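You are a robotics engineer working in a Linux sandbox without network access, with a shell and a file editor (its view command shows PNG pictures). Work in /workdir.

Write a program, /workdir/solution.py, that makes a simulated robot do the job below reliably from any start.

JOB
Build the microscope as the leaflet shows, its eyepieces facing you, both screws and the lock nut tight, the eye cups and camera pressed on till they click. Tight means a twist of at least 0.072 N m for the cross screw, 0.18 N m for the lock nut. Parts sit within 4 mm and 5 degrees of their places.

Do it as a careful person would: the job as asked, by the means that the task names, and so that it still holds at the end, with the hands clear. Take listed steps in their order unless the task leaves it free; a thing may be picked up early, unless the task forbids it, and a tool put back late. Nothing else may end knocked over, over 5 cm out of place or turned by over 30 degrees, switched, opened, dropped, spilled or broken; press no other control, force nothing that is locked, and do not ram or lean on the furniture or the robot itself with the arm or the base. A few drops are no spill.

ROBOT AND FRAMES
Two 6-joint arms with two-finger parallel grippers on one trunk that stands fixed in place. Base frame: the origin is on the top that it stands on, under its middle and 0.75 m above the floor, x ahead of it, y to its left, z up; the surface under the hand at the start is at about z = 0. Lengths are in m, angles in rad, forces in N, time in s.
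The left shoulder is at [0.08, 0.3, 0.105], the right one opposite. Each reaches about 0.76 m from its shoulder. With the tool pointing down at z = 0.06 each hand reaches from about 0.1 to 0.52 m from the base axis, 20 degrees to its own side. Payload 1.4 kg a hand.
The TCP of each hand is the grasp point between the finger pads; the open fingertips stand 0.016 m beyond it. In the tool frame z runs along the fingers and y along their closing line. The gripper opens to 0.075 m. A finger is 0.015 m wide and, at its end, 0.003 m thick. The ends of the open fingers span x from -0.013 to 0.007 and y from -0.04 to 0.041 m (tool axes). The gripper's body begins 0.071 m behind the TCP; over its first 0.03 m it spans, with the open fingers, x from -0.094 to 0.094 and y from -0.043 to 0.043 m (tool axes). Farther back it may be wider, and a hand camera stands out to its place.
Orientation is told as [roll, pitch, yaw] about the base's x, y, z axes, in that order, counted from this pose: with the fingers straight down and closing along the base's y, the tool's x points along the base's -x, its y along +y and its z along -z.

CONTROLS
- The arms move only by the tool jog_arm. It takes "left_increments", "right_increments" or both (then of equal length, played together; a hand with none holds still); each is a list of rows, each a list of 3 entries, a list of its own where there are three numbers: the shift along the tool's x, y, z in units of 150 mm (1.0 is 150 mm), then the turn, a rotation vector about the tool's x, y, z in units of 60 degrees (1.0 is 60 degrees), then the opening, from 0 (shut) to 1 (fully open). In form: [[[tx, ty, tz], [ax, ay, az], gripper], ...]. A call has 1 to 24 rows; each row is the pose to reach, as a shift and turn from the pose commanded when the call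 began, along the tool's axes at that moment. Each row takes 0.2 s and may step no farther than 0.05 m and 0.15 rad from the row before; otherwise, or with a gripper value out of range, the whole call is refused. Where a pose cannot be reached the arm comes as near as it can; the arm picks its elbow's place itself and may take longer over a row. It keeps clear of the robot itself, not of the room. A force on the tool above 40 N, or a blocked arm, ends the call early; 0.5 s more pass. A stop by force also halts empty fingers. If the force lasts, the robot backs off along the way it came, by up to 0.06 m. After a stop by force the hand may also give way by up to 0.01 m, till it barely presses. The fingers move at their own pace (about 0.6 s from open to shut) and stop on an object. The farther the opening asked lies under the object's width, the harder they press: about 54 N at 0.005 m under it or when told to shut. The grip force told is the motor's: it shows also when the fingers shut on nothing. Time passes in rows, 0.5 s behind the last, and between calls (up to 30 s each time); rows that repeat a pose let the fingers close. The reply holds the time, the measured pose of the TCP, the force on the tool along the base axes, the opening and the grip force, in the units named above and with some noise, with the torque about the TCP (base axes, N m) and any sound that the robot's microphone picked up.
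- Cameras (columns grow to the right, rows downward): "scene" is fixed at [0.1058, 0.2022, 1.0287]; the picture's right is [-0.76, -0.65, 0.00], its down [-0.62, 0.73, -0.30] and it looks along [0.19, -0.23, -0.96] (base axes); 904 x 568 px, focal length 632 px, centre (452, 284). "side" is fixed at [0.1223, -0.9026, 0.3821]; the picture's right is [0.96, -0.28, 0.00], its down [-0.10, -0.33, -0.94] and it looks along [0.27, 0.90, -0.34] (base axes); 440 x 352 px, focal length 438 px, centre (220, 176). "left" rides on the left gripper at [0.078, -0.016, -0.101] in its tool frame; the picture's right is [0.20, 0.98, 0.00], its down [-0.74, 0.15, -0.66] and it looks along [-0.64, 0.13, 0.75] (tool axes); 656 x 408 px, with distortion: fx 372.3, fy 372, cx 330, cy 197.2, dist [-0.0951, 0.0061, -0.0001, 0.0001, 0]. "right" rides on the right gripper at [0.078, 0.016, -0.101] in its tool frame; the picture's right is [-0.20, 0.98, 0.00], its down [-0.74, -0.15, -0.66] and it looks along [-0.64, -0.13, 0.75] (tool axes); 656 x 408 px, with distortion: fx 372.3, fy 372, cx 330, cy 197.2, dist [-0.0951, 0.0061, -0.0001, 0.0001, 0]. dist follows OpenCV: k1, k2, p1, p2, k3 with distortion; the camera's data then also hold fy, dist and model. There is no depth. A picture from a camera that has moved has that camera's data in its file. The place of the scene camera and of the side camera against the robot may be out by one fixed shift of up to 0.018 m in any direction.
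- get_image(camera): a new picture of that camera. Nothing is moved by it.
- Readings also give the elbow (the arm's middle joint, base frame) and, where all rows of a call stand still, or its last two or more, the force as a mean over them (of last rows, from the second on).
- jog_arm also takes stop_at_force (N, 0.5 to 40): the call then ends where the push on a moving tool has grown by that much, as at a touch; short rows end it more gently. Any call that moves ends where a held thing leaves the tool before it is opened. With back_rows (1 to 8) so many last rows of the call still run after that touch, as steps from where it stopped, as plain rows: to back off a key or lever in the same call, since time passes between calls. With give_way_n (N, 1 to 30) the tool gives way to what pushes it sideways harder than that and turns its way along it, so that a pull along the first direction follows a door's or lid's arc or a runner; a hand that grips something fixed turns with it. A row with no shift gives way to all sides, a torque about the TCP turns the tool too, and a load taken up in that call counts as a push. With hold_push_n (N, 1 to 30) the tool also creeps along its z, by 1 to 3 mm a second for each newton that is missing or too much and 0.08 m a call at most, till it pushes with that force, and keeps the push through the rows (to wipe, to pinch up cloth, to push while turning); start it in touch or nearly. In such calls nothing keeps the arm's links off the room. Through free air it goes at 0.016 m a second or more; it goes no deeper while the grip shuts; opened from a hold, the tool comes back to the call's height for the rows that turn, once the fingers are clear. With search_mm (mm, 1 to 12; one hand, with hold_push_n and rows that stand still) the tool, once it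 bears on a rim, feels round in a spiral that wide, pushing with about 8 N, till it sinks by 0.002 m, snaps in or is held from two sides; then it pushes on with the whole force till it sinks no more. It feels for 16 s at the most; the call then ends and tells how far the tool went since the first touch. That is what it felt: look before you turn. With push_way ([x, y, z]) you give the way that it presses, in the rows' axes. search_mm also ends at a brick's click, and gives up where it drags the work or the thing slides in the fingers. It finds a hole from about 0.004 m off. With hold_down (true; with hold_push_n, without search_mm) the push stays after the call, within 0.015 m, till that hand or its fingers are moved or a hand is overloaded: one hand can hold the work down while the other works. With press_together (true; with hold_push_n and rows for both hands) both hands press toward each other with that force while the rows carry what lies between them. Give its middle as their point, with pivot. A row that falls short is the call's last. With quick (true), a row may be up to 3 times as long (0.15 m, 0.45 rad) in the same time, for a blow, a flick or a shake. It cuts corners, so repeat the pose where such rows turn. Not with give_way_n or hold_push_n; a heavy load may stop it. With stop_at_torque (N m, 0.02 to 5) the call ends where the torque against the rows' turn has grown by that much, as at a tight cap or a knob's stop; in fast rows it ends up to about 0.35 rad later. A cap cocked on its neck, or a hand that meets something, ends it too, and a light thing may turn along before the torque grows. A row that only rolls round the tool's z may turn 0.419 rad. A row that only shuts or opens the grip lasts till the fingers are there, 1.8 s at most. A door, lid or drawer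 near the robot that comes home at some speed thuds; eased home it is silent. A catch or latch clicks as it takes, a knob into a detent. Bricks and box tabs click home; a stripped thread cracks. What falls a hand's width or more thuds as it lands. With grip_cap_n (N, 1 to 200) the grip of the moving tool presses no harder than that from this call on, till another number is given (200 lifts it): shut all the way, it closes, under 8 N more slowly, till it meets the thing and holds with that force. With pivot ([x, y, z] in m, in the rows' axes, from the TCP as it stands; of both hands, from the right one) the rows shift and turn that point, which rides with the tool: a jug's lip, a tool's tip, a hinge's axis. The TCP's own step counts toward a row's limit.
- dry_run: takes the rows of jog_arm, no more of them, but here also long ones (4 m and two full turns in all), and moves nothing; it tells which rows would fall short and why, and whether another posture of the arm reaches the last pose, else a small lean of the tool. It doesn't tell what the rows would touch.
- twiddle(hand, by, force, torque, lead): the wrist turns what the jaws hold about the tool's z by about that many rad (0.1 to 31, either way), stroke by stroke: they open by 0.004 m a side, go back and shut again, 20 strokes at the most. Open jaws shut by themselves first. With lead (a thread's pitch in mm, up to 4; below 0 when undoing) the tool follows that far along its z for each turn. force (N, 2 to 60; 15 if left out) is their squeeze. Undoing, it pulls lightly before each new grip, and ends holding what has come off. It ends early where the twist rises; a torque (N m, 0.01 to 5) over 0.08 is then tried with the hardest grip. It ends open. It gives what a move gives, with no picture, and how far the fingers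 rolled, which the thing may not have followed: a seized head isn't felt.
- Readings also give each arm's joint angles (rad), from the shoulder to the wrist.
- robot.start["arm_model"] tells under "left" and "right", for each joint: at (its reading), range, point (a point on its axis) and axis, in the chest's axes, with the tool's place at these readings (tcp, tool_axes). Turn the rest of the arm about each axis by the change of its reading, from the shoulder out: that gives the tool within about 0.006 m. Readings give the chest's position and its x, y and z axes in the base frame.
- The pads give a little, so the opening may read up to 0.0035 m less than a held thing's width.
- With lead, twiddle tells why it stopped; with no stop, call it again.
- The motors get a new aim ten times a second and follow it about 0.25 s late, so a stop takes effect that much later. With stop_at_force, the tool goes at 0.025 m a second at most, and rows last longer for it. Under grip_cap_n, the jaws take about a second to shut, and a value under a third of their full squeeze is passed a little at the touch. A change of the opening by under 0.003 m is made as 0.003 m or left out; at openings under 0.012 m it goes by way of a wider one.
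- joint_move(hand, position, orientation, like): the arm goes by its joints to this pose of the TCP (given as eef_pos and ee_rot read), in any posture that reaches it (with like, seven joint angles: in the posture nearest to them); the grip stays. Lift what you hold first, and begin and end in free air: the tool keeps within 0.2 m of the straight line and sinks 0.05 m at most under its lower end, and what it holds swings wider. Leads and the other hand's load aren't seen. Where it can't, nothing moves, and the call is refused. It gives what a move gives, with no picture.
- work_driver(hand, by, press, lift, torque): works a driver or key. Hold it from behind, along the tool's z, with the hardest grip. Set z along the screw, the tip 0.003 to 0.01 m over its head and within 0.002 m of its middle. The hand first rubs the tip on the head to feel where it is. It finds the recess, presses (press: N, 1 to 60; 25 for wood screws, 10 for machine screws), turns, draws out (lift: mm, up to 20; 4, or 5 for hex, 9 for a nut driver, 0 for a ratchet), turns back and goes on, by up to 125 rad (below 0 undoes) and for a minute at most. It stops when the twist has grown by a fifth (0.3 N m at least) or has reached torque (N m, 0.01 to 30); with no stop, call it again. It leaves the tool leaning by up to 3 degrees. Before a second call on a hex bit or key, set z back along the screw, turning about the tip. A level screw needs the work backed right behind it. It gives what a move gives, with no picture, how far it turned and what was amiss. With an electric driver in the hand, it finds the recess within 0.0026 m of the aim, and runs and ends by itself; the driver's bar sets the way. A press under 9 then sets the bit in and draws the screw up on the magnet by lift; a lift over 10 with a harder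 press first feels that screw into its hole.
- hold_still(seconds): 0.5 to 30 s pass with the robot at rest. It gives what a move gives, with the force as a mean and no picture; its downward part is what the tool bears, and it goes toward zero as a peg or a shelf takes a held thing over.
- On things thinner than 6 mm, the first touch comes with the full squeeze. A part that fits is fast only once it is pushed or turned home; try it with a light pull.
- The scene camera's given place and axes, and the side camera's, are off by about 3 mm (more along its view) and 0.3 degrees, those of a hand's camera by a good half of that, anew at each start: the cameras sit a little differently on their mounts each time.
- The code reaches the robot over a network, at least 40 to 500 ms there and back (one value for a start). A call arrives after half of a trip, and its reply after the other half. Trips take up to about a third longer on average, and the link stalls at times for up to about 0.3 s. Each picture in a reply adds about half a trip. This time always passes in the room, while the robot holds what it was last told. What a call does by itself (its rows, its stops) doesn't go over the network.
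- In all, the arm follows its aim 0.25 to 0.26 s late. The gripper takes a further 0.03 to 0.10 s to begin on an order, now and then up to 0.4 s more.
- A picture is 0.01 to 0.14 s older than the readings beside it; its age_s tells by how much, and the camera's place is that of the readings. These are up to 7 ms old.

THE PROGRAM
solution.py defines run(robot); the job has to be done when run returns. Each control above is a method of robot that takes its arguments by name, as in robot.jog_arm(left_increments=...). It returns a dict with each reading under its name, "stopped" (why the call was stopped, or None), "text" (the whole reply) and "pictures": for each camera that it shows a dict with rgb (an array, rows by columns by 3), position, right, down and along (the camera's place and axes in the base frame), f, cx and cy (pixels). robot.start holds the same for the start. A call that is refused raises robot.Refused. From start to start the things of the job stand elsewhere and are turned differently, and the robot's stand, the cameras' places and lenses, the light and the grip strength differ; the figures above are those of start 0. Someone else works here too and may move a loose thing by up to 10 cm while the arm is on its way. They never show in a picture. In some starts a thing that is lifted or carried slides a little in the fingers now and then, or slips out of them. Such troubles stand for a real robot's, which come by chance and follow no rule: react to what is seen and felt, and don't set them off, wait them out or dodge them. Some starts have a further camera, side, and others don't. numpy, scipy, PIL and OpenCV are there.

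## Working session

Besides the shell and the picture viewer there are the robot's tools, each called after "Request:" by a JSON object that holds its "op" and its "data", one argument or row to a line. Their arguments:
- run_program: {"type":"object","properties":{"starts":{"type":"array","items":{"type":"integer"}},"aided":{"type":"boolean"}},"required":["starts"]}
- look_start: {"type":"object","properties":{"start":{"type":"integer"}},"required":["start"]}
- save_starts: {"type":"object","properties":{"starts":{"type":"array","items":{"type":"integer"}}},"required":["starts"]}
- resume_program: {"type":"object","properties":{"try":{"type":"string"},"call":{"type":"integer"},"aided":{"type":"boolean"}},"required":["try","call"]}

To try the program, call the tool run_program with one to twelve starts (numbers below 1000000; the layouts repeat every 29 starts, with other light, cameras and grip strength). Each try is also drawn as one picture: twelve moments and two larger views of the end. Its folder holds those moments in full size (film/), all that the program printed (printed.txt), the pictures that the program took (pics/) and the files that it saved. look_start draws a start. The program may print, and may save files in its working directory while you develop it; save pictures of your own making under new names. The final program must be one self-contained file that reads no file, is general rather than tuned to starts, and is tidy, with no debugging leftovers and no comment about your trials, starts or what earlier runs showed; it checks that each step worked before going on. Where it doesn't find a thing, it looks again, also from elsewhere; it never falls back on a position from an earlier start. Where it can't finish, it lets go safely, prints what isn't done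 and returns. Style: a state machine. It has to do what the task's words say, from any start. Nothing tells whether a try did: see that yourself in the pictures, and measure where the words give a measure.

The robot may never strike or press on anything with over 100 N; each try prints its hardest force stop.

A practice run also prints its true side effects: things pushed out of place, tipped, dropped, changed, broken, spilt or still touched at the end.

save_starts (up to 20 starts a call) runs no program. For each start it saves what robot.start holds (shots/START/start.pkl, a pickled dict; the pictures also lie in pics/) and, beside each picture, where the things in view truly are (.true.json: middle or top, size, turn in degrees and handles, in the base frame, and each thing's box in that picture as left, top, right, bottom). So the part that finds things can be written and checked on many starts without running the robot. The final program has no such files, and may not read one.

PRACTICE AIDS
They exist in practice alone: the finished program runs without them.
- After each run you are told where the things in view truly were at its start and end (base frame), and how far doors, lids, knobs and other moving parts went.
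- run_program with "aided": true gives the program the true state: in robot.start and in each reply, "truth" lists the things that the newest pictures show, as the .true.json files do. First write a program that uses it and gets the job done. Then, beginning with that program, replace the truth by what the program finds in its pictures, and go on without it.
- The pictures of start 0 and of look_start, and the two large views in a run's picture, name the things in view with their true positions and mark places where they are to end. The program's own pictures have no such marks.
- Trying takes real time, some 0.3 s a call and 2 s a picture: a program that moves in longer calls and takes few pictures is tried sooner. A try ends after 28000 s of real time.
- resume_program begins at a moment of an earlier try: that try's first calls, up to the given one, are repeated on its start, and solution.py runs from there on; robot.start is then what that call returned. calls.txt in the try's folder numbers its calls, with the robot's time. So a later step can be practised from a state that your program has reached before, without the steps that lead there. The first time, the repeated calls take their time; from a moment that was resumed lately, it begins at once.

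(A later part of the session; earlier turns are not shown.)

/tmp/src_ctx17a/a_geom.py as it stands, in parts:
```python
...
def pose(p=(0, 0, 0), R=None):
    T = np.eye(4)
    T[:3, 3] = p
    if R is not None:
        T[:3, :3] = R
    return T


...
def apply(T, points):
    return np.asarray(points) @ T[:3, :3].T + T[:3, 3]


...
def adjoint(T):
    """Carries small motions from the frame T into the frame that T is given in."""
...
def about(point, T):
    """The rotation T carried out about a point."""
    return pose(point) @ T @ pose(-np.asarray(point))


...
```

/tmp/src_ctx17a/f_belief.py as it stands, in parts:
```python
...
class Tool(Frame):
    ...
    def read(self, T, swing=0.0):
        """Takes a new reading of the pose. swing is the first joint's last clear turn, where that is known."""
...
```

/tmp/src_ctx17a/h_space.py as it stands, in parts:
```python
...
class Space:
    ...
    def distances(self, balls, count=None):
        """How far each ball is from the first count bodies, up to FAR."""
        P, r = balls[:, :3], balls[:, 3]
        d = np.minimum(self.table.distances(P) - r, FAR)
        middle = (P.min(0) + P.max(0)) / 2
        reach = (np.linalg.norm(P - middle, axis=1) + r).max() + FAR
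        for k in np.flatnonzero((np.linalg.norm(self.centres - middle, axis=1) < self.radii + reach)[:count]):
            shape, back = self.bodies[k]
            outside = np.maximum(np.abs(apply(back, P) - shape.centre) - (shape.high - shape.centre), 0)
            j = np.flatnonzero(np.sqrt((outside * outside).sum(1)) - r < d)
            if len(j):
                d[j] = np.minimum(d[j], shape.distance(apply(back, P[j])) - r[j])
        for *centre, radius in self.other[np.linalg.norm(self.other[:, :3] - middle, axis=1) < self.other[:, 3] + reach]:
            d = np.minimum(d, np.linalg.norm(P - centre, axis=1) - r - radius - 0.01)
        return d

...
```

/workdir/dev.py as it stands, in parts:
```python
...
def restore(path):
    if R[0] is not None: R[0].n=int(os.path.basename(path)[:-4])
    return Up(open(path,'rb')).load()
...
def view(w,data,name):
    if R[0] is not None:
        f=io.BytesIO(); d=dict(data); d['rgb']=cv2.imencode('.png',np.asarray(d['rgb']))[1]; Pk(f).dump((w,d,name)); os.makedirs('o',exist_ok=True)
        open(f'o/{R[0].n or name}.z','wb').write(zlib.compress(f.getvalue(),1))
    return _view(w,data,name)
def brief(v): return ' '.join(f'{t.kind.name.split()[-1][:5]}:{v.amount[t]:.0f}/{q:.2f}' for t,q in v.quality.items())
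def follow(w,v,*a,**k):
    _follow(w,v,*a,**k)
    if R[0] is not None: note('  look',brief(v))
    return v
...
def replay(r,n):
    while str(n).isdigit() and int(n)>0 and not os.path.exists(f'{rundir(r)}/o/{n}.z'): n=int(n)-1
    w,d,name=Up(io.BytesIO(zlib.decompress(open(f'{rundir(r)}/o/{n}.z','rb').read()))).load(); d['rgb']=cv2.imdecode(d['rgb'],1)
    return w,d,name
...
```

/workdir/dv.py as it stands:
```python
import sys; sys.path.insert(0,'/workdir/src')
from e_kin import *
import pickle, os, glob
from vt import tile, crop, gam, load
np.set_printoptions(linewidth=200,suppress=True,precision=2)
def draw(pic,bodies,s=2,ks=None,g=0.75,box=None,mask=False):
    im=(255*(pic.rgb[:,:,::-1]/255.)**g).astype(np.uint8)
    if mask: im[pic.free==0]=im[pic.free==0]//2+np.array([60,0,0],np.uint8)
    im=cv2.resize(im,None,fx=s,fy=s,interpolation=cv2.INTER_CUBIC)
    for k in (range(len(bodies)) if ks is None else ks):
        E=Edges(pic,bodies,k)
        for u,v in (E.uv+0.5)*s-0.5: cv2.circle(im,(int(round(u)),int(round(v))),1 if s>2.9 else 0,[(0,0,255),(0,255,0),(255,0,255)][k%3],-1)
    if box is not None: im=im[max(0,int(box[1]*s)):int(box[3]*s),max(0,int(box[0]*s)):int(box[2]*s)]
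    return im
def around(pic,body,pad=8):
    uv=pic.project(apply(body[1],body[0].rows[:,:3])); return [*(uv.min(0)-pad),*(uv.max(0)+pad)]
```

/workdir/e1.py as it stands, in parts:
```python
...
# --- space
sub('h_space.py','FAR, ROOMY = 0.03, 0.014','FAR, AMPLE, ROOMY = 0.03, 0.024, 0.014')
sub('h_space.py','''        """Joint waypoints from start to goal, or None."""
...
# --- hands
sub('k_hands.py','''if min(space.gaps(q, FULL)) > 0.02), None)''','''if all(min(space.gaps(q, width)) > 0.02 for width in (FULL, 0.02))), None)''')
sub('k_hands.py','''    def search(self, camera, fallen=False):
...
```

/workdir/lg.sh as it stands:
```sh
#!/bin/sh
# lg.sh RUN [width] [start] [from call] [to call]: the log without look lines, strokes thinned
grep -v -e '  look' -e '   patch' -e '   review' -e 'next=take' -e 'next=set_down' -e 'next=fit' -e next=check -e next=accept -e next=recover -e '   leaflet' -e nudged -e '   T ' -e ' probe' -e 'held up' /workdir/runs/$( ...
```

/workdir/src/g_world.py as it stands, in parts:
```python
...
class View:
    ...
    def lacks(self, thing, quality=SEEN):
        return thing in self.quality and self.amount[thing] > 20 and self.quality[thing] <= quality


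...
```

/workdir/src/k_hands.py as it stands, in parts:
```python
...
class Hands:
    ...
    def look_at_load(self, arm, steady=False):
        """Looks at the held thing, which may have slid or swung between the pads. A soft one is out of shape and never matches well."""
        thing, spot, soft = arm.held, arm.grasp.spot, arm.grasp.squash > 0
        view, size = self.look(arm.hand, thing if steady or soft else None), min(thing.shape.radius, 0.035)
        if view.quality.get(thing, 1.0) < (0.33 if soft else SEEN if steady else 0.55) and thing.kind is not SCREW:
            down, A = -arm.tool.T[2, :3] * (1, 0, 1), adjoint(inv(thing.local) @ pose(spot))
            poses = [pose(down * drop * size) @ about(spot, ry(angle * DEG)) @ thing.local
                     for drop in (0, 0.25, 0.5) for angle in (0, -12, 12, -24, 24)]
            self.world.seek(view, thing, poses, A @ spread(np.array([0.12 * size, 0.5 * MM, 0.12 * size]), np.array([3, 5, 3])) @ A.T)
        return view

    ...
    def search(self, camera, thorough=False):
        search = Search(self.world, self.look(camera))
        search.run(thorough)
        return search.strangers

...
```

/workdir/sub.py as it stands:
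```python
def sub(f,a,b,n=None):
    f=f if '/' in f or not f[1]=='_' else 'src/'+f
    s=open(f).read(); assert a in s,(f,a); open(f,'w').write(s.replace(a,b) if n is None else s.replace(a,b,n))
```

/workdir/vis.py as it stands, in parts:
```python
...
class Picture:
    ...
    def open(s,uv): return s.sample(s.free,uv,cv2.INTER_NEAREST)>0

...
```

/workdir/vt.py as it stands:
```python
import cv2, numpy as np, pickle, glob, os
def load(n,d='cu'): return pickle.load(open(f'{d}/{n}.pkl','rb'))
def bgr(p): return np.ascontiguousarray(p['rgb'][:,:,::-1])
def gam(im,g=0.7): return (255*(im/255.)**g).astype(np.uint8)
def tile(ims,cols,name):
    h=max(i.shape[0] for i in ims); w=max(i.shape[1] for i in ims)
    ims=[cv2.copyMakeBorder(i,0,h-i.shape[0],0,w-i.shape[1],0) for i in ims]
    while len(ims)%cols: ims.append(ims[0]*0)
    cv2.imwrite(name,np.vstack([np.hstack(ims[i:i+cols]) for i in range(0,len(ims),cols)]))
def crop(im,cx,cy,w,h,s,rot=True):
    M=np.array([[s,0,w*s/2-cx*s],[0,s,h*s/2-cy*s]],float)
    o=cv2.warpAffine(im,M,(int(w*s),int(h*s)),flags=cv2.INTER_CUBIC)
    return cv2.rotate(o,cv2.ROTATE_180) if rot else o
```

```bash
cd /workdir && cat src/c_parts.py && ls runs | awk -F_ '{print $1}' | sort | uniq -c | tail -30 | tr '\n' ' '
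```

```text
from b_shape import *
# ---------------------------------------------------------------------------------------------
# The kit. Each part stands on its z = 0; its front is toward -y.

UP = np.array([0.0, 0, 1])
DOWN = np.diag([-1.0, 1, -1, 1])
LEANS = (0, 10, 20, 27, 33, 39, 45, 51, 57, 64, 72)
SIDES, ENDS, ROUND = (90, -90), (0, 180), range(0, 360, 30)


class Grip:
    """The tool's pose in a part's frame, and the width between the pads. They shut on a soft part only by squash.

    axis is the frame of the pinched piece, where that is round. Fingers that come askew turn the part into the grip squared.
    Shut fingers don't hold the part but draw it along by pull."""

    def __init__(self, T, width, cost, lean, spot, squash, axis):
        self.T, self.width, self.cost, self.lean, self.spot, self.squash, self.axis = T, width, cost, lean, spot, squash, axis
        self.squared = self.pull = None

    @property
    def held(self):
        return self.squared or self

    def shifted(self, T, **changes):
        grip = copy.copy(self)
        vars(grip).update(changes, T=T)
        return grip


def pinch(point, headings, width, cost=0.0, spots=((-1, 6),), leans=LEANS, frame=np.eye(4), squash=0.0):
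    """Grips that close on a point of a part. A heading is the way the fingers lean; they close across it.

    A spot is the place (x, z) on the pads, in the tool frame, that meets the point."""
    return [Grip(frame @ mm(*point) @ rz(heading * DEG) @ ry(-lean * DEG) @ DOWN @ rz(flip) @ mm(-x, 0, -z),
                 width * MM, cost + 0.01 * z, lean, np.array([x, 0, z]) * MM, squash * MM, frame @ mm(*point) if headings is ROUND else None)
            for heading in headings for lean in leans for flip in (0, math.pi) for x, z in spots]


def toppled(solids, tilt, azimuth):
    """The pose of a body that lies on the table with this direction of its own pointing up."""
    T = ry(-tilt * DEG) @ rz(-azimuth * DEG)
    return shift(0, 0, -min(apply(T, solid.skin(1.5 * MM))[:, 2].min() for solid in solids)) @ T


class Kind:
    """A kind of thing: its shape, how many turns leave it alike (0: all), its mass and its grips.

    rest is how it is laid out and falls are the other ways in which it can come to lie.
    gap is how near the fingers may come to other things when they take it."""

    def __init__(self, name, solids, folds, mass=0.0, grips=(), step=1.5, rest=np.eye(4), falls=(), gap=0.8, blur=0.35):
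        self.name, self.shape, self.folds, self.mass, self.gap = name, Shape(solids, step, blur), folds, mass, gap * MM
        self.grips, self.rests, self.colour = list(grips), [rest] + [toppled(solids, *fall) for fall in falls], solids[0].colour
        self.colours = [2 * solid.colour + side for solid in solids[:2] for side in (0, 1)]
        self.turns = [rz(2 * math.pi * k / (folds or 24)) for k in range(folds or 24)]
        self.skin = np.vstack([solid.skin(6 * self.shape.step) for solid in solids])
        self.sizes = np.array([0.12 if self.colour in (STEEL, PINE) else 0.55, 2.0]) * self.shape.radius

    def has_heading(self, T):
        """Whether it makes a difference how a part in this pose is turned on the table."""
        return self.folds or abs(T[2, 2]) < 0.9

    def lowest(self, T):
        return apply(T, self.skin)[:, 2].min()

    def laid(self, rest, place, yaw):
        """The pose of a part that rests with its middle over a place."""
        T = rz(yaw) @ rest
        return shift(*(place - apply(T, self.shape.centre))[:2], 0) @ T


def dots(z, d, x, y=0):
    """A pair of dark holes in a face."""
    return [Solid(BLACK, (z - 1, z + 0.05), d=d, at=(s * x, y), weight=3, ends=(1,)) for s in (1, -1)]


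def sleeve(colour, height):
    return Solid(colour, (0, height), box=(36, 32), hole=(24.5, 20.5), bevel=0.6)


TIPS = ((0, 12), (4, 12.5), (-3, 12.5))
CORNERS_OF_PADS = ((0, 13), (4, 13.5), (-3, 13.5))
ON_SIDE, ON_FACE, ON_HEAD = (90, 0), (90, 90), (180, 0)
LYING = mm(0, 0, 2.5) @ ry(83.5 * DEG)
OCULAR = mm(0, -43.5, 52) @ rx(45 * DEG)

BASE = Kind("base", [
    Solid(WHITE, (2.7, 18), box=(160, 200), corner=10.5, bevel=1.1),
    Solid(WHITE, (18, 21), d=69.5, bore=60.4, at=(0, -30), weight=0.5),
    Solid(WHITE, (18, 21), box=(91, 47), hole=(84.4, 40.3), at=(0, 60), weight=0.5), *dots(18, 4.2, 32, 60),
    *(Solid(GREY, (18, 28.8), d=5, at=(x, -6), bevel=1) for x in (46, -46))], 1, 1.0, step=2.5)
DISC = Kind("stage disc", [Solid(BLACK, (0, 7), d=60, bevel=0.5), Solid(BLACK, (3.1, 6.5), d=60.1, ends=(-1,))], 0, 0.03,
            pinch((0, 0, 4), [0], 60, spots=((0, 13.7), (4, 14), (-3, 14))))
CLIP = Kind("stage clip", [
    Solid(STEEL, (0, 17), d=12, bevel=0.4), Solid(BLACK, (16, 17.05), d=4.8, weight=2, ends=(1,)),
    Solid(STEEL, (7.4, 8.2), box=(29, 8.1), at=(19.5, 0), ends=(1,))], 1, 0.01,
    pinch((0, 0, 11), ENDS, 12, spots=((0, 9),)) + pinch((0, 0, 14), ROUND, 12, 0.3, TIPS[:1])
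    + pinch((25, 0, 7.8), ENDS, 8.1, 1.5, TIPS[:1]), step=1)
COLUMN = Kind("column", [
    Solid(STEEL, (0, 8), box=(84, 40), bevel=0.3, ends=(1,)), Solid(STEEL, (8, 165.5), box=(24, 20), bevel=0.4),
    Solid(STEEL, (165.5, 178.6), d=7.5, bevel=0.8), *dots(8, 5.2, 32)], 2, 0.4,
    [g for z, cost in ((150, 1.2), (115, 0.9), (80, 0.2), (50, 0))
     for g in pinch((0, 0, z), [0], 20, cost) + pinch((0, 0, z), [90], 24, cost)], step=2, falls=[(93.6, 90), (100.8, 0)])
SCREW = Kind("screw", [Solid(STEEL, (0, 15), d=5, bevel=0.6), Solid(STEEL, (15, 18.9), d=8.6, bevel=0.9)], 0, 0.004,
             pinch((0, 0, 16.7), [0], 8.6, spots=CORNERS_OF_PADS, leans=LEANS + (83.5, 95, 105, 115, 125, 135))
             + pinch((9.4, 0, 3.2), [90], 19, 2.0, ((0, 13.8), (5, 14.2), (-4, 14.2)), frame=inv(LYING)),
             step=0.8, rest=LYING, gap=-0.3, blur=0.9)
LONG = Kind("long spacer", [sleeve(BLACK, 70)], 2, 0.06,
            [g for ahead in (0, -8) for g in pinch((ahead, 0, 60), [0], 32) + pinch((0, ahead, 60), [90], 36)], falls=[ON_SIDE, ON_FACE])
LAMP = Kind("ring lamp", [
    sleeve(GREY, 20), Solid(GREY, (0, 13.5), box=(22, 32), at=(0, -31.5), bevel=0.5),
    Solid(GREY, (0, 16), d=90, bore=56, at=(0, -90), bevel=0.5),
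    Solid(YELLOW, (15, 16.1), d=78, bore=68, at=(0, -90), weight=0.6)], 1, 0.15,
    [g for y in (-4, -10) for g in pinch((0, y, 13), SIDES, 36, spots=((0, 9),), leans=LEANS + (16, 24))]
    + [g for x in (36.5, -36.5) for g in pinch((x, -90, 10), SIDES, 17, 1.0, ((0, 10),))]
    + pinch((0, -126.5, 10), ENDS, 17, 1.5, ((0, 10),)), step=2)
SHORT = Kind("short spacer", [sleeve(RED, 20)], 2, 0.02,
             [g for ahead in (0, -8) for point, heading, width in (((ahead, 0, 13), 0, 32), ((0, ahead, 13), 90, 36))
              for g in pinch(point, [heading], width, spots=((-1, 9),))], falls=[ON_SIDE, ON_FACE])
FOCUS = Kind("focus arm", [
    sleeve(WHITE, 50), Solid(WHITE, (0, 46), box=(38, 39), at=(0, -36.7), bevel=3),
    Solid(WHITE, (0, 15.8), d=64, bore=51, at=(0, -90), bevel=0.5),
    *(Solid(BLACK, (18.8, 33), d=32.4, frame=mm(0, -36.8, 24.3) @ ry(a * DEG), bevel=1) for a in SIDES)], 1, 0.25,
    pinch((0, -37, 27), SIDES, 66, spots=((-1, 4),)) + pinch((0, -2, 38), SIDES, 36, 0.2), falls=[(90, -90), (174.3, 90)])
NUT = Kind("lock nut", [Solid(BLACK, (0, 17), d=32.3, bevel=1)], 0, 0.02, pinch((0, 0, 9), [0], 32, spots=((0, 11),)), falls=[ON_SIDE])
BARREL = Kind("zoom barrel", [
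    Solid(BLACK, (0, 43.7), d=49.3, bevel=1), Solid(WHITE, (43.7, 56), d=58.3, bevel=0.5),
    Solid(BLACK, (56, 74.2), d=58.6, bevel=0.3), Solid(WHITE, (74.2, 91.5), d=58.3, bevel=2),
    Solid(STEEL, (91.5, 101.8), d=35.8, bevel=1), Solid(LENS, (101, 101.9), d=23.7, ends=(1,))], 0, 0.3,
    pinch((0, 0, 78), [0], 58), falls=[ON_SIDE])
HEAD = Kind("binocular head", [
    Solid(WHITE, (0, 37.8), box=(56.5, 52.5), at=(0, 6.5), bevel=2), Solid(STEEL, (37.8, 47.7), d=20, at=(0, 14.5), bevel=1),
    Solid(WHITE, (-48, -28), box=(92, 27), frame=OCULAR, bevel=2), Solid(WHITE, (0, 18), box=(56.4, 20), at=(0, -23.5), bevel=1),
    *(Solid(BLACK, (-28, 0), d=28.2, bore=23.6, at=(x, 0), frame=OCULAR, bevel=0.3) for x in (31, -31))], 1, 0.25,
    pinch((0, 18, 27), SIDES, 56) + pinch((0, 14.5, 43.5), ROUND, 20, 0.5, TIPS[:1])
    + [g for x in (31, -31) for g in pinch((x, 0, -14), ROUND, 28.2, 2.5, leans=(0, 20, 39, 57, 75, 90), frame=OCULAR)],
    falls=[(90, -90), (64.6, 90), (166.2, -90)])
EYEPIECE = Kind("eyepiece", [
    Solid(STEEL, (0, 20), d=23, bevel=0.6), Solid(BLACK, (20, 44.3), d=27.6, bevel=1.2),
    Solid(YELLOW, (25.2, 27.8), d=27.9, weight=0.5), Solid(LENS, (43, 44.5), d=18, ends=(1,))], 0, 0.03,
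    pinch((0, 0, 34), [0], 27.6), falls=[ON_SIDE, ON_HEAD])
CUP = Kind("eye cup", [Solid(BLUE, (0, 16), d=34, bore=27.7, bevel=1), Solid(BLUE, (10, 12), d=28.6, bore=19.6)], 0, 0.01,
           pinch((0, 0, 9), [0], 34, spots=((0, 10),), squash=2.7), falls=[ON_SIDE, ON_HEAD], blur=0.6)
TUBE = Kind("camera tube", [Solid(STEEL, (0, 33.7), d=30, bevel=1), Solid(BLACK, (33.7, 41), d=21.6, bevel=1)], 0, 0.04,
            pinch((0, 0, 23), [0], 30), falls=[ON_SIDE, ON_HEAD])
CAMERA = Kind("camera", [
    Solid(BLUE, (8, 44.5), box=(40.6, 40.6), bevel=2), Solid(BLACK, (0, 8), d=30, bevel=0.5),
    Solid(BLACK, (43, 44.6), box=(15.8, 5.7), weight=2, ends=(1,))], 2, 0.05,
    pinch((0, 0, 30), (0, 90), 40) + pinch((0, 0, 36), (0, 90), 40, 0.1, leans=(51, 57, 61)), falls=[ON_SIDE, ON_HEAD])

BLOCK = Kind("wooden block", [Solid(PINE, (0, 11.3), box=(64, 24), bevel=0.4), *dots(11.3, 4.9, 18)], 2)
LEAFLET = Kind("leaflet", [Solid(PAPER, (0, 297), box=(2, 420), frame=ry(30 * DEG)),
                           Solid(PAPER, (0, 1.5), box=(150, 420), at=(80, 0), weight=0)], 1, step=6)
POLE = Solid(BLACK, (0, 900), d=50)
STAND = Shape([Solid(BLACK, (0, 40), d=120), POLE], 50)
ARM_FOOT = Shape([Solid(BLACK, (0, 22), box=(80, 204)), Solid(BLACK, (0, 150), d=110)], 50)
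FOOT_ZONE = Shape([Solid(BLACK, (0, 58), box=(66, 202)), Solid(BLACK, (0, 116), d=126)], 50)


class Thread:
    """A thread's travel in its turns, the twist that shows it is tight, the squeeze, and the fingertips' height on its head."""

    TURNS = 6

    def __init__(self, travel, twist, squeeze, over):
        self.travel, self.twist, self.squeeze, self.over = travel * MM, twist, squeeze, over * MM

    def advance(self, angle):
        """How far the head goes down when the hand swings by an angle, of which the pads lose a little."""
        return self.travel * max(angle - 1 * DEG, 0) / (2 * math.pi * self.TURNS)


class Step:
    """A part's place on another one, how deep it goes into or over it, and how far short the hand may let go.

    A part that spins is free to turn in its seat. One with a tilt goes in edge first."""

    def __init__(self, name, kind, carrier, seat, depth, short=0.0, thread=None, clicks=False, spins=False, tilt=0.0):
        self.name, self.kind, self.carrier, self.seat, self.tilt = name, kind, carrier, seat, tilt * DEG
        self.depth, self.short, self.thread, self.clicks, self.spins = depth * MM, short * MM, thread, clicks, spins
        self.highest = thread.travel + 4 * MM if thread else 3.5 * MM if clicks else 2.2 * MM
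        self.play = spread(0.25 * MM, np.array([0.3, 0.3, 4 if spins else 0.7 if kind.folds else 0.1]))

    def offset(self, thing):
        """How far a thing on the carrier is off its place."""
        return min((twist(inv(self.seat @ turn) @ thing.local) for turn in self.kind.turns), key=lambda x: abs(x[5]))

    def place(self, thing, carrier):
        """Takes a part to lie about as it does when it is let go in its seat."""
        A = adjoint(pose(thing.shape.centre))
        doubt = A @ spread(1.5 * MM, np.array([2, 2, 3 if self.kind.folds else 0.1])) @ A.T
        thing.reset(carrier, self.seat @ shift(0, 0, self.thread.travel if self.thread else 0), doubt)
        thing.known, thing.play = True, self.play

    def is_home(self, thing):
        offset = self.offset(thing)
        return offset[2] < self.highest and norm(offset[:2]) < 3 * MM and norm(offset[3:5]) < (12 if self.thread else 4) * DEG

    def seat_in_belief(self, thing):
        """Takes a part to sit as it should. One that spins keeps the heading that was seen."""
        heading, doubt = 0.0, self.play.copy()
        if self.spins:
            heading, doubt[5, 5] = self.offset(thing)[5], thing.doubt(thing.parent)[5, 5]
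        thing.reset(thing.parent, self.seat @ rz(heading), doubt)


SWING = math.atan2(24, 46)
STEPS = [
    Step("stage disc", DISC, "base", mm(0, -30, 18), 3, 2.3, tilt=4),
    Step("left clip", CLIP, "base", mm(-46, -6, 18) @ rz(-SWING), 11, spins=True),
    Step("right clip", CLIP, "base", mm(46, -6, 18) @ rz(math.pi + SWING), 11, spins=True),
    Step("column", COLUMN, "base", mm(0, 60, 18), 3),
    Step("left screw", SCREW, "base", mm(-32, 60, 11), 15, 7.5, Thread(5, 0.08, 55, -1.6)),
    Step("right screw", SCREW, "base", mm(32, 60, 11), 15, 7.5, Thread(5, 0.08, 55, -1.6)),
    Step("long spacer", LONG, "column", mm(0, 0, 8), 157.5),
    Step("ring lamp", LAMP, "column", mm(0, 0, 78), 87.5),
    Step("short spacer", SHORT, "column", mm(0, 0, 98), 67.5),
    Step("focus arm", FOCUS, "column", mm(0, 0, 118), 47.5),
    Step("lock nut", NUT, "column", mm(0, 0, 168), 10.6, 9, Thread(9, 0.2, 25, 4)),
    Step("zoom barrel", BARREL, "focus arm", mm(0, -90, -28), 44),
    Step("binocular head", HEAD, "zoom barrel", mm(0, 0, 91.7), 10, spins=True),
    Step("left eyepiece", EYEPIECE, "binocular head", OCULAR @ mm(-31, 0, -20), 20),
    Step("right eyepiece", EYEPIECE, "binocular head", OCULAR @ mm(31, 0, -20), 20),
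    Step("left eye cup", CUP, "binocular head", OCULAR @ mm(-31, 0, 16), 8, clicks=True),
    Step("right eye cup", CUP, "binocular head", OCULAR @ mm(31, 0, 16), 8, clicks=True),
    Step("camera tube", TUBE, "binocular head", mm(0, 14.5, 37.8), 10),
    Step("camera", CAMERA, "binocular head", mm(0, 14.5, 71.5), 7.5, clicks=True, spins=True),
]
      1 053       1 054       6 055       1 056       6 057       1 058       8 059       1 060       1 061       1 062      11 063      10 064       8 065       8 066       1 067      12 068       1 069       6 070       6 071       1 072       1 073       1 074       1 075       1 076       1 077      12 078       1 079      12 080       1 081      12 082 
```

```bash
cd /workdir && grep -n -m3 "errand column" runs/082_start1015/log.txt; ./lg.sh 82 180 1015 | awk '/errand column/{f=1} f{print; n++} n>45{exit}'
```

```text
200:175 errand column column False l c0.7 l57 w20 h11 z82 l c0.8 l57 w20 h-90 z82 [0.47 -0.015]
225:208 errand column column True r c0.9 l27 w20 h91^ z86 r c1.2 l27 w20 h91^ z86 b0.4 [0.383 -0.0627]
285:248 errand column column True r c1.0 l45 w20 h120^ z85 r c1.3 l45 w20 h91^ z85 b0.5 [0.383 -0.0635]
175 errand column column False l c0.7 l57 w20 h11 z82 l c0.8 l57 w20 h-90 z82 [0.47 -0.015]
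190 grip column 0.0198 [-0.7 0.1 0.0|0.4 0.1 -0.2]
194 load column [0.7 -0.0 0.3|-0.0 -0.2 0.1]
196 put column [2.9 -0.3 2.5|-0.1 -0.4 -0.2]
200 == column next=plan t=354 cpu=43
200 == column next=verify t=354 cpu=43
206 TROUBLE the eye cup is not in its place
208 == column next=plan t=371 cpu=44
208 == column next=stage t=371 cpu=44
208 == column next=fetch t=371 cpu=45
208 errand column column True r c0.9 l27 w20 h91^ z86 r c1.2 l27 w20 h91^ z86 b0.4 [0.383 -0.0627]
217 grip column 0.0198 [-0.9 -0.4 1.8|0.5 -0.0 -0.3]
220   sought stage clip 0.1143 0.3406 [0.0 0.0 0.0|0.0 0.0 0.0]
220   sought column 0.1715 0.4631 [0.0 0.0 0.0|0.0 0.0 0.0]
220 load column 0.1715 [0.9 0.0 -1.8|-0.0 0.0 0.0]
220 TROUBLE the column does not go in
222   sought stage clip 0.1369 0.4042 [0.0 0.0 0.0|0.0 0.0 0.0]
222   sought stage clip 0.2114 0.4437 [0.0 0.0 0.0|0.0 0.0 0.0]
222   sought column 0.1065 0.4017 [0.0 0.0 0.0|0.0 0.0 0.0]
222 load column [-0.1 0.0 0.0|-0.0 -0.0 -0.0]
223    ! stopped in row 2 (right hand): the force on the tool passed its limit at 44 N (the readings are from after the stop)
224    ! right hand out of reach, approached as far as the arm can: row 3 (row 3: joint 6 at its end (1 is at the shoulder); short by 0.023 m and 0.105 rad)
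224 put column [71.5 2.3 96.7|0.5 -23.0 1.8]
225    ! right hand out of reach, approached as far as the arm can: row 1 (row 1: joint 6 at its end (1 is at the shoulder); short by 0.013 m and 0.052 rad)
225 TROUBLE the column does not come down on the table
227   sought column 0.06429 0.3969 [0.0 0.0 0.0|0.0 0.0 0.0]
227 load column [-0.1 0.0 -0.2|-0.0 -0.0 -0.0]
228    ! stopped in row 3 (right hand): the force on the tool passed its limit at 45 N (the readings are from after the stop)
229    ! right hand out of reach, approached as far as the arm can: row 3 (row 3: joint 6 at its end (1 is at the shoulder); short by 0.013 m and 0.07 rad)
229 put column [101.2 -9.0 117.4|0.3 -33.7 0.7]
230    ! right hand out of reach, approached as far as the arm can: row 1 (row 1: joint 6 at its end (1 is at the shoulder); short by 0.023 m and 0.122 rad)
230 TROUBLE the column does not come down on the table
232   sought column 0.0688 0.2083 [0.0 0.0 0.0|0.0 0.0 0.0]
232 load column [-0.0 0.0 -0.0|0.0 -0.0 -0.0]
234 put column [32.7 29.7 21.5|-1.4 -10.1 6.0]
235 TROUBLE the column does not come down on the table
237   sought column 0.01712 0.06044 [0.0 0.0 0.0|0.0 0.0 0.0]
237 load column [-0.0 -0.0 0.1|-0.0 0.0 -0.0]
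244 put column [8.0 -8.6 3.1|-2.0 -2.3 0.6]
248 == column next=plan t=437 cpu=58
248 == column next=stage t=437 cpu=58
248 == column next=fetch t=437 cpu=58
248 errand column column True r c1.0 l45 w20 h120^ z85 r c1.3 l45 w20 h91^ z85 b0.5 [0.383 -0.0635]
253 TROUBLE the column is not in its place
261 == column next=plan t=470 cpu=67
261 == column next=stage t=470 cpu=67
```

```bash
cd /workdir && ./lg.sh 82 170 1024 | awk '/errand right screw/{f=1} f{print; n++} n>70{exit}' | tail -55
```

```text
483 hover [-4.2 2.7 15.5|0.8 1.9 -0.6] [0.9 0.5 0.6|1.4 1.5 1.5] [-1.2 1.6 -2.1]
485 seen [-2.3 1.4 -3.3|0.5 1.0 -0.4] [1.4 -1.1 3.9] 12.25
487 seen [2.4 1.0 -6.3|0.0 -1.4 0.3] [1.5 0.4 4.3] 10
491 result 0.5923 9.732 [-0.0 -0.3 4.7|0.2 0.1 -0.0] [1.4 0.8 0.6|1.9 2.0 0.1]
491 == right screw next=turn t=938 cpu=131
500   stroke 5 0 [-10.1 -13.7 8.3] [1.61 -1.45 0.39] [-2.4 3.9 -0.4|-1.6 0.3 -0.7]
501   missed False [0.49 -4.17 -2.47] None
515   missed False [-0.257 0.402 -1.19] None
530   missed False [-0.574 -0.524 -0.3] None
546   missed False [0.116 -0.46 -0.597] None
558   missed False [0.791 -1.3 -0.491] None
571   missed False [1.82 0.301 1.05] None
584   missed False [-0.267 -0.26 0.0545] None
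594   missed False [0.248 -0.746 -0.407] None
607   missed False [0.525 -0.0451 -0.712] None
618   missed False [-0.145 -0.506 -1.77] None
619 TROUBLE the right screw does not get tight
619 == right screw next=plan t=1113 cpu=137
620 result 0.5723 14.08 [-0.0 -0.0 4.7|0.0 -0.0 -0.0] [0.1 0.1 0.4|0.1 0.1 0.1]
620 == right screw next=turn t=1113 cpu=137
632   missed False [-0.346 -0.476 -0.0308] None
643   missed False [-0.629 1.51 -1.77] None
654   missed False [0.525 -0.309 -1.16] None
665   missed False [-0.661 -0.102 -0.494] None
674   missed False [0.79 -0.212 0.411] None
682   stroke 4.692 0 [5.1 1.3 -0.3] [0.01 -0.02 0.09] [2.9 -2.5 0.9|0.2 0.3 0.3]
683   missed False [0.697 1.44 0.853] None
692   missed False [0.72 0.934 0.0569] None
704   missed False [0.0449 1.12 0.205] None
713   missed False [-0.367 -0.0193 0.0631] None
727   missed False [-0.276 -0.0861 1.01] None
728 TROUBLE the right screw does not get tight
728 == right screw next=plan t=1267 cpu=143
729 result 0.6029 13.65 [-0.0 -0.0 4.5|0.0 -0.0 -0.0] [0.1 0.1 0.4|0.1 0.1 0.1]
729 == right screw next=turn t=1267 cpu=143
741   missed False [-0.583 0.208 0.743] None
752   missed False [1.06 0.622 -0.628] None
763   missed False [0.209 -1.49 0.366] None
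775   missed False [0.753 -1.01 -1.75] None
788   missed False [-1.56 -0.297 -1.85] None
801   missed False [-1.21 -0.000344 -1.55] None
813   missed False [-0.342 0.547 0.015] None
823   missed False [-0.182 -0.117 0.328] None
835   missed False [0.821 0.952 0.188] None
844   missed False [-1.87 0.581 -1.11] None
845 TROUBLE the right screw does not get tight
845 == right screw next=plan t=1428 cpu=148
846 result 0.5741 13.05 [0.0 -0.0 4.2|0.0 0.0 -0.0] [0.1 0.1 0.5|0.1 0.1 0.1]
846 == right screw next=turn t=1428 cpu=149
857   stroke 4.221 0 [4.5 -0.1 0] [0.02 0.07 0.06] [1.8 -1.0 -1.3|-0.1 0.1 -0.3]
858   missed False [0.811 1.22 -0.0187] None
872   missed False [0.0875 0.0426 0.0295] None
884   missed False [-0.0495 0.384 0.84] None
896   missed False [1.39 1.03 -0.584] None
907   missed False [0.0644 0.595 -0.0293] None
```

```bash
cd /workdir && cat dev.py; ls runs/082_start1015/ck | sort -n | head -30 | tr '\n' ' '; cat ov.py
```

```text
# dev harness: call counting, checkpoints, overlays, truth
import sys,os,pickle,json,time,io
sys.path[:0]=['/workdir','/workdir/src']
import importlib
MODS=sorted(f[:-3] for f in os.listdir('/workdir/src') if f.endswith('.py'))
top=importlib.import_module(MODS[-1]); globals().update({k:v for k,v in vars(top).items() if not k.startswith('__')})
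import dv
from t6 import KN,truth_pose,things_of,LEAF,desc
import resource
def fmt(x):
    if isinstance(x,np.ndarray):
        if x.shape==(6,): return '[%s|%s]'%(' '.join('%.1f'%(v*1e3) for v in x[:3]),' '.join('%.1f'%(v/DEG) for v in x[3:]))
        return '['+' '.join('%.3g'%v for v in x.ravel())+']'
    return '%.4g'%x if isinstance(x,float) else str(x)
class Rob:
    def __init__(s,robot): s.r,s.n,s.start,s.Refused,s.t,s.truth=robot,0,robot.start,robot.Refused,0,None; s.log=open('log.txt','w')
    def __getattr__(s,k):
        def f(**kw):
            s.n+=1; r=getattr(s.r,k)(**kw); s.t=r.get('time_s',s.t)
            if 'truth' in r: s.truth=things_of(r['truth'])
            ex=[l for l in r.get('text','').split('\n') if not l.startswith(('time_s','left_','right_','chest','stops so far')) and 'joints allow' not in l and (k!='get_image' or 'heard' in l or 'snap' in l)]
            if ex: s.note('   !',' / '.join(ex)[:400])
            return r
        return f
    def note(s,*a): print(s.n,*map(fmt,a),file=s.log,flush=True)
R=[None]
def _note(*a): R[0].note(*a) if R[0] else print(*map(fmt,a))
for m in MODS:
    if hasattr(sys.modules[m],'note'): sys.modules[m].note=_note; sys.modules[m].desc=desc
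note=_note
NAMED={}
for k,v in list(globals().items()):
    if isinstance(v,Kind):
        NAMED[k]=v; NAMED[k+'.s']=v.shape
        for i,g in enumerate(v.grips): NAMED[f'{k}.g{i}']=g
for i,st in enumerate(STEPS): NAMED[f'st{i}']=st
IDS={id(v):k for k,v in NAMED.items()}
class Pk(pickle.Pickler):
    def persistent_id(s,o): return 'robot' if isinstance(o,Rob) else 'blanks' if type(o) is dict and isinstance(o.get('right'),Picture) else IDS.get(id(o))
class Up(pickle.Unpickler):
    def persistent_load(s,k): return R[0] if k=='robot' else World.blanks if k=='blanks' else NAMED[k]
World.blanks={h:Picture(pickle.load(open('/workdir/shots/1/start.pkl','rb'))['pictures'][h]) for h in HANDS}
def save(obj,tag):
    os.makedirs('ck',exist_ok=True); Pk(open(f'ck/{R[0].n}.pkl','wb')).dump(obj); note('== checkpoint',tag,'t=%.0f cpu=%.0f'%(R[0].t,time.process_time()))
def restore(path):
    if R[0] is not None: R[0].n=int(os.path.basename(path)[:-4])
    return Up(open(path,'rb')).load()
import zlib
_view,_follow=World.view,World.follow
def view(w,data,name):
    if R[0] is not None:
        f=io.BytesIO(); d=dict(data); d['rgb']=cv2.imencode('.png',np.asarray(d['rgb']))[1]; Pk(f).dump((w,d,name)); os.makedirs('o',exist_ok=True)
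        open(f'o/{R[0].n or name}.z','wb').write(zlib.compress(f.getvalue(),1))
    return _view(w,data,name)
def brief(v): return ' '.join(f'{t.kind.name.split()[-1][:5]}:{v.amount[t]:.0f}/{q:.2f}' for t,q in v.quality.items())
def follow(w,v,*a,**k):
    _follow(w,v,*a,**k)
    if R[0] is not None: note('  look',brief(v))
    return v
World.view,World.follow=view,follow
def rundir(r):
    import glob; r=str(r); return glob.glob(f'/workdir/runs/{int(r.split("_")[0]):03d}_start{r.split("_")[1] if "_" in r else "*"}')[0]
def replay(r,n):
    while str(n).isdigit() and int(n)>0 and not os.path.exists(f'{rundir(r)}/o/{n}.z'): n=int(n)-1
    w,d,name=Up(io.BytesIO(zlib.decompress(open(f'{rundir(r)}/o/{n}.z','rb').read()))).load(); d['rgb']=cv2.imdecode(d['rgb'],1)
    return w,d,name
def start(robot):
    R[0]=Rob(robot); return R[0]
def from_truth(w,truth):
    for t in truth:
        k=KN.get(t['name'])
        if k is None: continue
        T=truth_pose(t,k)
        if any(x.kind is k and norm(apply(x.T,k.shape.centre)-apply(T,k.shape.centre))<0.012 for x in w.known()): continue
        x=next((x for x in w.things if x.kind is k and not x.known),None)
        if x: x.put(T,1.5*MM,1.5 if k.folds or k is SCREW else .1)
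import o_job,traceback
o_job.desc=desc
UPTO=[99]; CAP=[2300]
def _ck(job):
    job.trouble=job.__dict__.get('trouble')
    save(job,'%s next=%s'%(job.step and job.step.name,job.state and job.state.__name__))
    if len(job.built)-1>=UPTO[0] or R[0].n>CAP[0]: job.state=None
o_job.checkpoint=_ck
def go(robot,resume=None,upto=99,fix=None):
    rob=start(robot); UPTO[0]=upto
    try:
        job=restore(f'/workdir/runs/{resume[0]}/ck/{resume[1]}.pkl') if resume else Job(rob)
        if fix: job=fix(job,rob) or job
        job.run()
    except Exception: note(traceback.format_exc())
Lost.__reduce__=lambda s:(Lost,(s.thing,))
Arm.holding=0.0
World.clicked=False
Thing.rise=UP*HOVER
Thing.play=np.zeros((6,6))
Tool.slack=0.0
World.refused=[]
World.rng=np.random.default_rng(0)
if os.getcwd()=='/workdir' and os.path.exists('v/a.png'): os.remove('v/a.png')
class RR: Refused=KeyError
World.thudded=False
Grip.squared=None
Grip.pull=None
Thing.misses=0
Thing.fallen=False
Arm.balks=0
31.pkl 41.pkl 63.pkl 69.pkl 82.pkl 107.pkl 108.pkl 121.pkl 149.pkl 150.pkl 161.pkl 166.pkl 175.pkl 191.pkl 200.pkl 206.pkl 208.pkl 218.pkl 220.pkl 225.pkl 230.pkl 235.pkl 248.pkl 253.pkl 261.pkl 276.pkl 285.pkl 303.pkl 328.pkl 332.pkl # ov.py RUN n1 n2 ... [-r raw] [-b before] [-c x,y,w,h] [-s scale] [-k kindname]: tile overlays
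from dev import *
from vt import tile,gam
a=sys.argv[1:]; c=None; s=1.0; kn=None
if '-c' in a: c=list(map(int,a[a.index('-c')+1].split(',')))
if '-s' in a: s=float(a[a.index('-s')+1])
if '-k' in a: kn=a[a.index('-k')+1]
ns=[x for i,x in enumerate(a[1:],1) if x.isdigit() and a[i-1] not in('-s',)]; ims=[]
for n in ns:
    w,d,name=replay(a[0],n); v=w.view(d,name)
    if '-b' not in a: w.follow(v); print(n,brief(v))
    back=inv(v.camera.T); vis=[t for t in w.known() if v.picture.may_show(apply(back@t.T,t.shape.centre),t.shape.radius)]
    bodies=[(t.shape,back@t.T) for t in vis]; S=max(s,2)
    im=dv.draw(v.picture,bodies,S,ks=[] if '-r' in a else range(len(vis)),g=0.7)
    if kn:
        t=min((t for t in vis if kn in t.kind.name),key=lambda t:norm(apply(back@t.T,t.shape.centre))); uv=v.picture.project(apply(back@t.T,t.shape.centre)); W,H_=(c or [0,0,160,160])[2:]
        cc=[int(max(0,uv[0]-W/2)),int(max(0,uv[1]-H_/2)),W,H_]
    else: cc=c
    if cc: im=im[int(S*cc[1]):int(S*(cc[1]+cc[3])),int(S*cc[0]):int(S*(cc[0]+cc[2]))]
    im=cv2.resize(im,None,fx=s/S,fy=s/S,interpolation=cv2.INTER_AREA); cv2.putText(im,n,(3,14),0,.5,(255,255,255)); ims.append(im)
tile(ims,min(len(ims),max(1,1400//ims[0].shape[1])),'v/a.png')
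```

```bash
cd /workdir && python3 ov.py 82_1015 214 220 222 227 -s 1
```

```text
214 base:262/0.88 lamp:160/0.64 colum:135/0.93 disc:89/0.55 clip:73/0.87 clip:71/0.82 nut:46/0.95 block:37/0.80 screw:20/0.87
  nudged base 0.1246 0.5598 [4.3 -8.1 -0.5|-0.0 -0.1 -0.2]
  nudged lock nut 0.06422 0.6083 [-7.6 -4.4 -0.3|-0.0 0.1 0.1]
  nudged wooden block 0.3421 0.862 [-2.0 7.3 0.1|0.1 0.0 1.8]
  nudged screw 0.3985 0.7768 [0.8 -2.9 7.5|-2.4 -0.1 0.3]
220 base:234/0.56 colum:150/0.17 lamp:127/0.39 disc:98/0.42 clip:65/0.11 clip:63/0.65 nut:57/0.61 block:48/0.86 screw:23/0.78
  nudged lock nut 0.3455 0.6081 [3.1 -0.7 -0.1|-0.0 -0.0 -0.0]
222 base:156/0.58 lamp:453/0.15 colum:150/0.11 disc:78/0.26 clip:60/0.21 nut:53/0.61 clip:25/0.14 screw:22/0.79 camer:19/0.29
  nudged base 0.1212 0.7463 [3.0 3.8 -0.6|0.1 -0.2 -1.0]
  nudged ring lamp 0.2679 0.8397 [2.1 6.5 -5.7|1.0 -0.6 -0.4]
  nudged screw 0.2206 0.7399 [-0.1 2.8 -1.0|-1.4 0.0 0.2]
227 base:188/0.75 lamp:408/0.84 colum:150/0.06 disc:80/0.63 clip:62/0.75 clip:59/0.89 nut:50/0.89 screw:22/0.74
```

View /workdir/v/a.png

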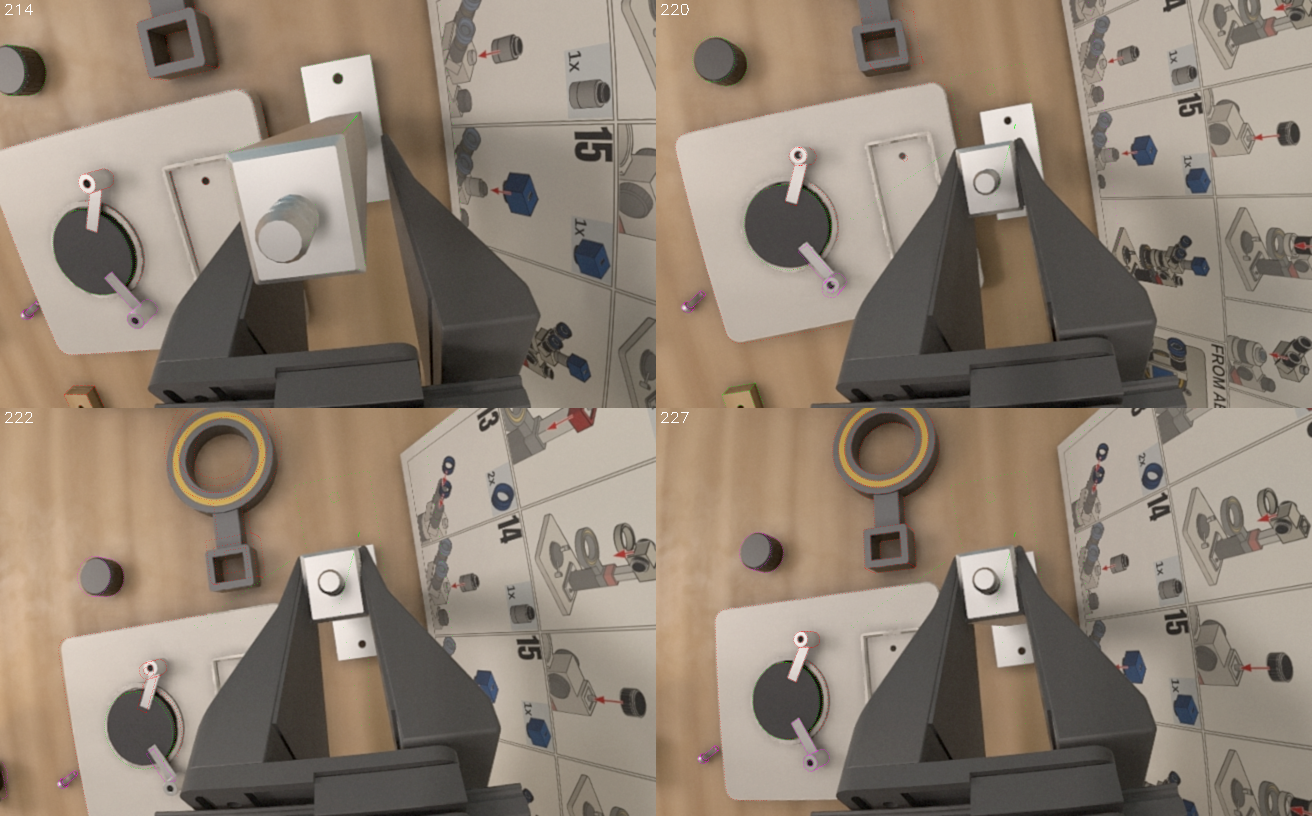

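```bash
cd /workdir && python3 - <<'E'
from sub import sub
sub('k_hands.py','''            down, A = -arm.tool.T[2, :3] * (1, 0, 1), adjoint(inv(thing.local) @ pose(spot))
            poses = [pose(down * drop * size) @ about(spot, ry(angle * DEG)) @ thing.local
                     for drop in (0, 0.25, 0.5) for angle in (0, -12, 12, -24, 24)]
''','''            down, A = -arm.tool.T[2, :3] * (1, 0, 1), adjoint(inv(thing.local) @ pose(spot))
            above = thing.shape.high[2] - apply(inv(thing.local), spot)[2] if view.lacks(thing, 0.35) else 0.0
            poses = [about(spot, ry(angle * DEG)) @ pose(down * drop) @ thing.local
                     for drop in np.arange(0, max(0.6 * size, above), size / 4) for angle in (0, -12, 12, -24, 24)]
''')
sub('h_space.py','- r - radius - 0.01)','- r - radius - 0.03)')
E
cat > t101.py <<'E'
from dev import *
for n in (220,222,227,232):
    w,d,name=replay('82_1015',n); job=restore('/workdir/runs/082_start1015/ck/218.pkl')
    hands=job.hands; arm=hands.arms['right']; hands.world=w; arm.world=w; arm.tool=w.tools['right']
    hands.look=lambda cam,steady=None: w.follow(w.view(d,name),steady)
    t=time.time(); v=hands.look_at_load(arm); print(n,brief(v),time.time()-t)
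E
python3 t101.py 2>&1 | grep -v nudged
```

```text
  sought column 0.1715 0.962 [-21.7 -2.6 -79.4|-1.8 7.2 -0.1]
220 base:234/0.56 colum:104/0.96 lamp:127/0.39 disc:98/0.42 clip:65/0.11 clip:63/0.65 nut:57/0.61 block:48/0.86 screw:23/0.78 4.634375095367432
  sought column 0.1065 0.9249 [-45.2 3.6 -72.2|2.3 15.9 -0.0]
222 base:156/0.58 lamp:453/0.15 colum:71/0.92 disc:78/0.26 clip:60/0.21 nut:53/0.61 clip:25/0.14 screw:22/0.79 camer:19/0.29 4.52811598777771
  sought column 0.06429 0.692 [-47.1 0.9 -62.5|0.7 16.6 1.0]
227 base:188/0.75 lamp:408/0.84 colum:61/0.89 disc:80/0.63 clip:62/0.75 clip:59/0.89 nut:50/0.89 screw:22/0.74 4.7472944259643555
  sought column 0.0688 0.4012 [0.0 0.0 0.0|0.0 0.0 0.0]
232 arm:347/0.15 colum:148/0.07 space:41/0.43 screw:26/0.81 lamp:18/0.06 camer:13/0.29 4.386147975921631
```

```bash
cd /workdir && python3 - <<'E'
import glob,re,collections
c=collections.Counter(); res=[]
for f in sorted(glob.glob('runs/0[678]*_start*/log.txt')):
    L=open(f).read().split('\n'); run=0; last=None
    for i,l in enumerate(L):
        if '  stroke' in l and 'TROUBLE' not in l:
            nxt=[x for x in L[i+1:i+4] if 'missed' in x]
            if nxt: run+=1
            else:
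                if run: c[run]+=1
                if run>2: print(f,l[:60],run)
                run=0
        if re.search(r'== (left|right) screw next=turn',l):
            prev=[x for x in L[max(0,i-4):i] if ' result ' in x]
            if prev: res.append((float(prev[-1].split()[2]) if prev[-1].split()[2]!='None' else -1,prev[-1].split()[3],f[5:20]))
    if run: print('end',f,run)
print(c); res.sort(); print(len(res),res[:25]); print(res[len(res)//2])
E
```

```text
runs/065_start29/log.txt 1973   stroke 0 0.0075 [5 0.3 2.7] [-0.08 0.12 -0.08] [-2.3  3
runs/065_start29/log.txt 2196   stroke 0 0.0075 [2.2 -1.8 1.4] [0.07 0.04 -0.01] [-3. 4
runs/066_start15/log.txt 691   stroke 0.248 0.0076 [0.9 -4 5.8] [-0.16 0.11 0.02] [0. 5
runs/068_start27/log.txt 740   stroke 0.4074 0.0077 [1.3 -1.9 0.5] [0.07 0.01 0.11] [ 3
runs/068_start8/log.txt 303   stroke 3.847 0.0077 [-9 4.4 0.1] [-0.22 0.02 0.02] [-0 6
runs/068_start8/log.txt 372   stroke 0 0.0064 [0.9 -0.2 3.7] [0.07 0.16 0.03] [-5.7  3
runs/068_start9/log.txt 465   stroke 3.706 0.0077 [-1.2 -4.8 -0.8] [1.4 -1.39 0.46]  3
runs/078_start83/log.txt 583   stroke 0 0.0074 [2.2 -0.4 1.3] [0.07 0.03 -0.06] [-4.2 4
runs/080_start70/log.txt 488   stroke 0.1597 0.0073 [-1.9 -0.5 0.5] [0 0.06 0.08] [2. 3
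runs/080_start80/log.txt 596   stroke 0 0.0076 [-8.1 0.2 -1.5] [0.06 0.06 -0.05] [-4. 4
runs/080_start81/log.txt 599   stroke 4.535 0.0076 [-2.9 -3.1 9.7] [-0.08 0.16 -0.01] 4
runs/082_start1023/log.txt 317   stroke 2.694 0.0078 [-8.9 2.5 0.1] [-0.14 -0.08 0.01]  3
runs/082_start1023/log.txt 352   stroke 0.3889 0.0078 [-8.1 2.8 0.2] [-0.13 0.08 0.04]  3
runs/082_start1023/log.txt 368   stroke 0 0.0076 [-8.4 3.9 -0.1] [-0.09 -0.06 0.04] [-2 3
runs/082_start1023/log.txt 456   stroke 0.1034 0.0076 [6.2 -2.7 1.2] [0.06 0.04 -0.12]  11
end runs/082_start1024/log.txt 120
runs/082_start1026/log.txt 758   stroke 1.699 0.0075 [2.9 -4.7 0] [0.02 -0.11 0.07] [-0 3
runs/082_start1028/log.txt 484   stroke 0 0.0074 [-9 6.2 0.1] [-0.02 -0.02 0.09] [-1.3  6
runs/082_start1029/log.txt 555   stroke 3.829 0.0076 [6.5 3 -0.4] [-0.07 0.16 0.07] [-0 3
Counter({2: 16, 3: 10, 1: 9, 4: 4, 6: 2, 5: 1, 11: 1})
0 []Traceback (most recent call last):
  File "<stdin>", line 17, in <module>
IndexError: list index out of range
```

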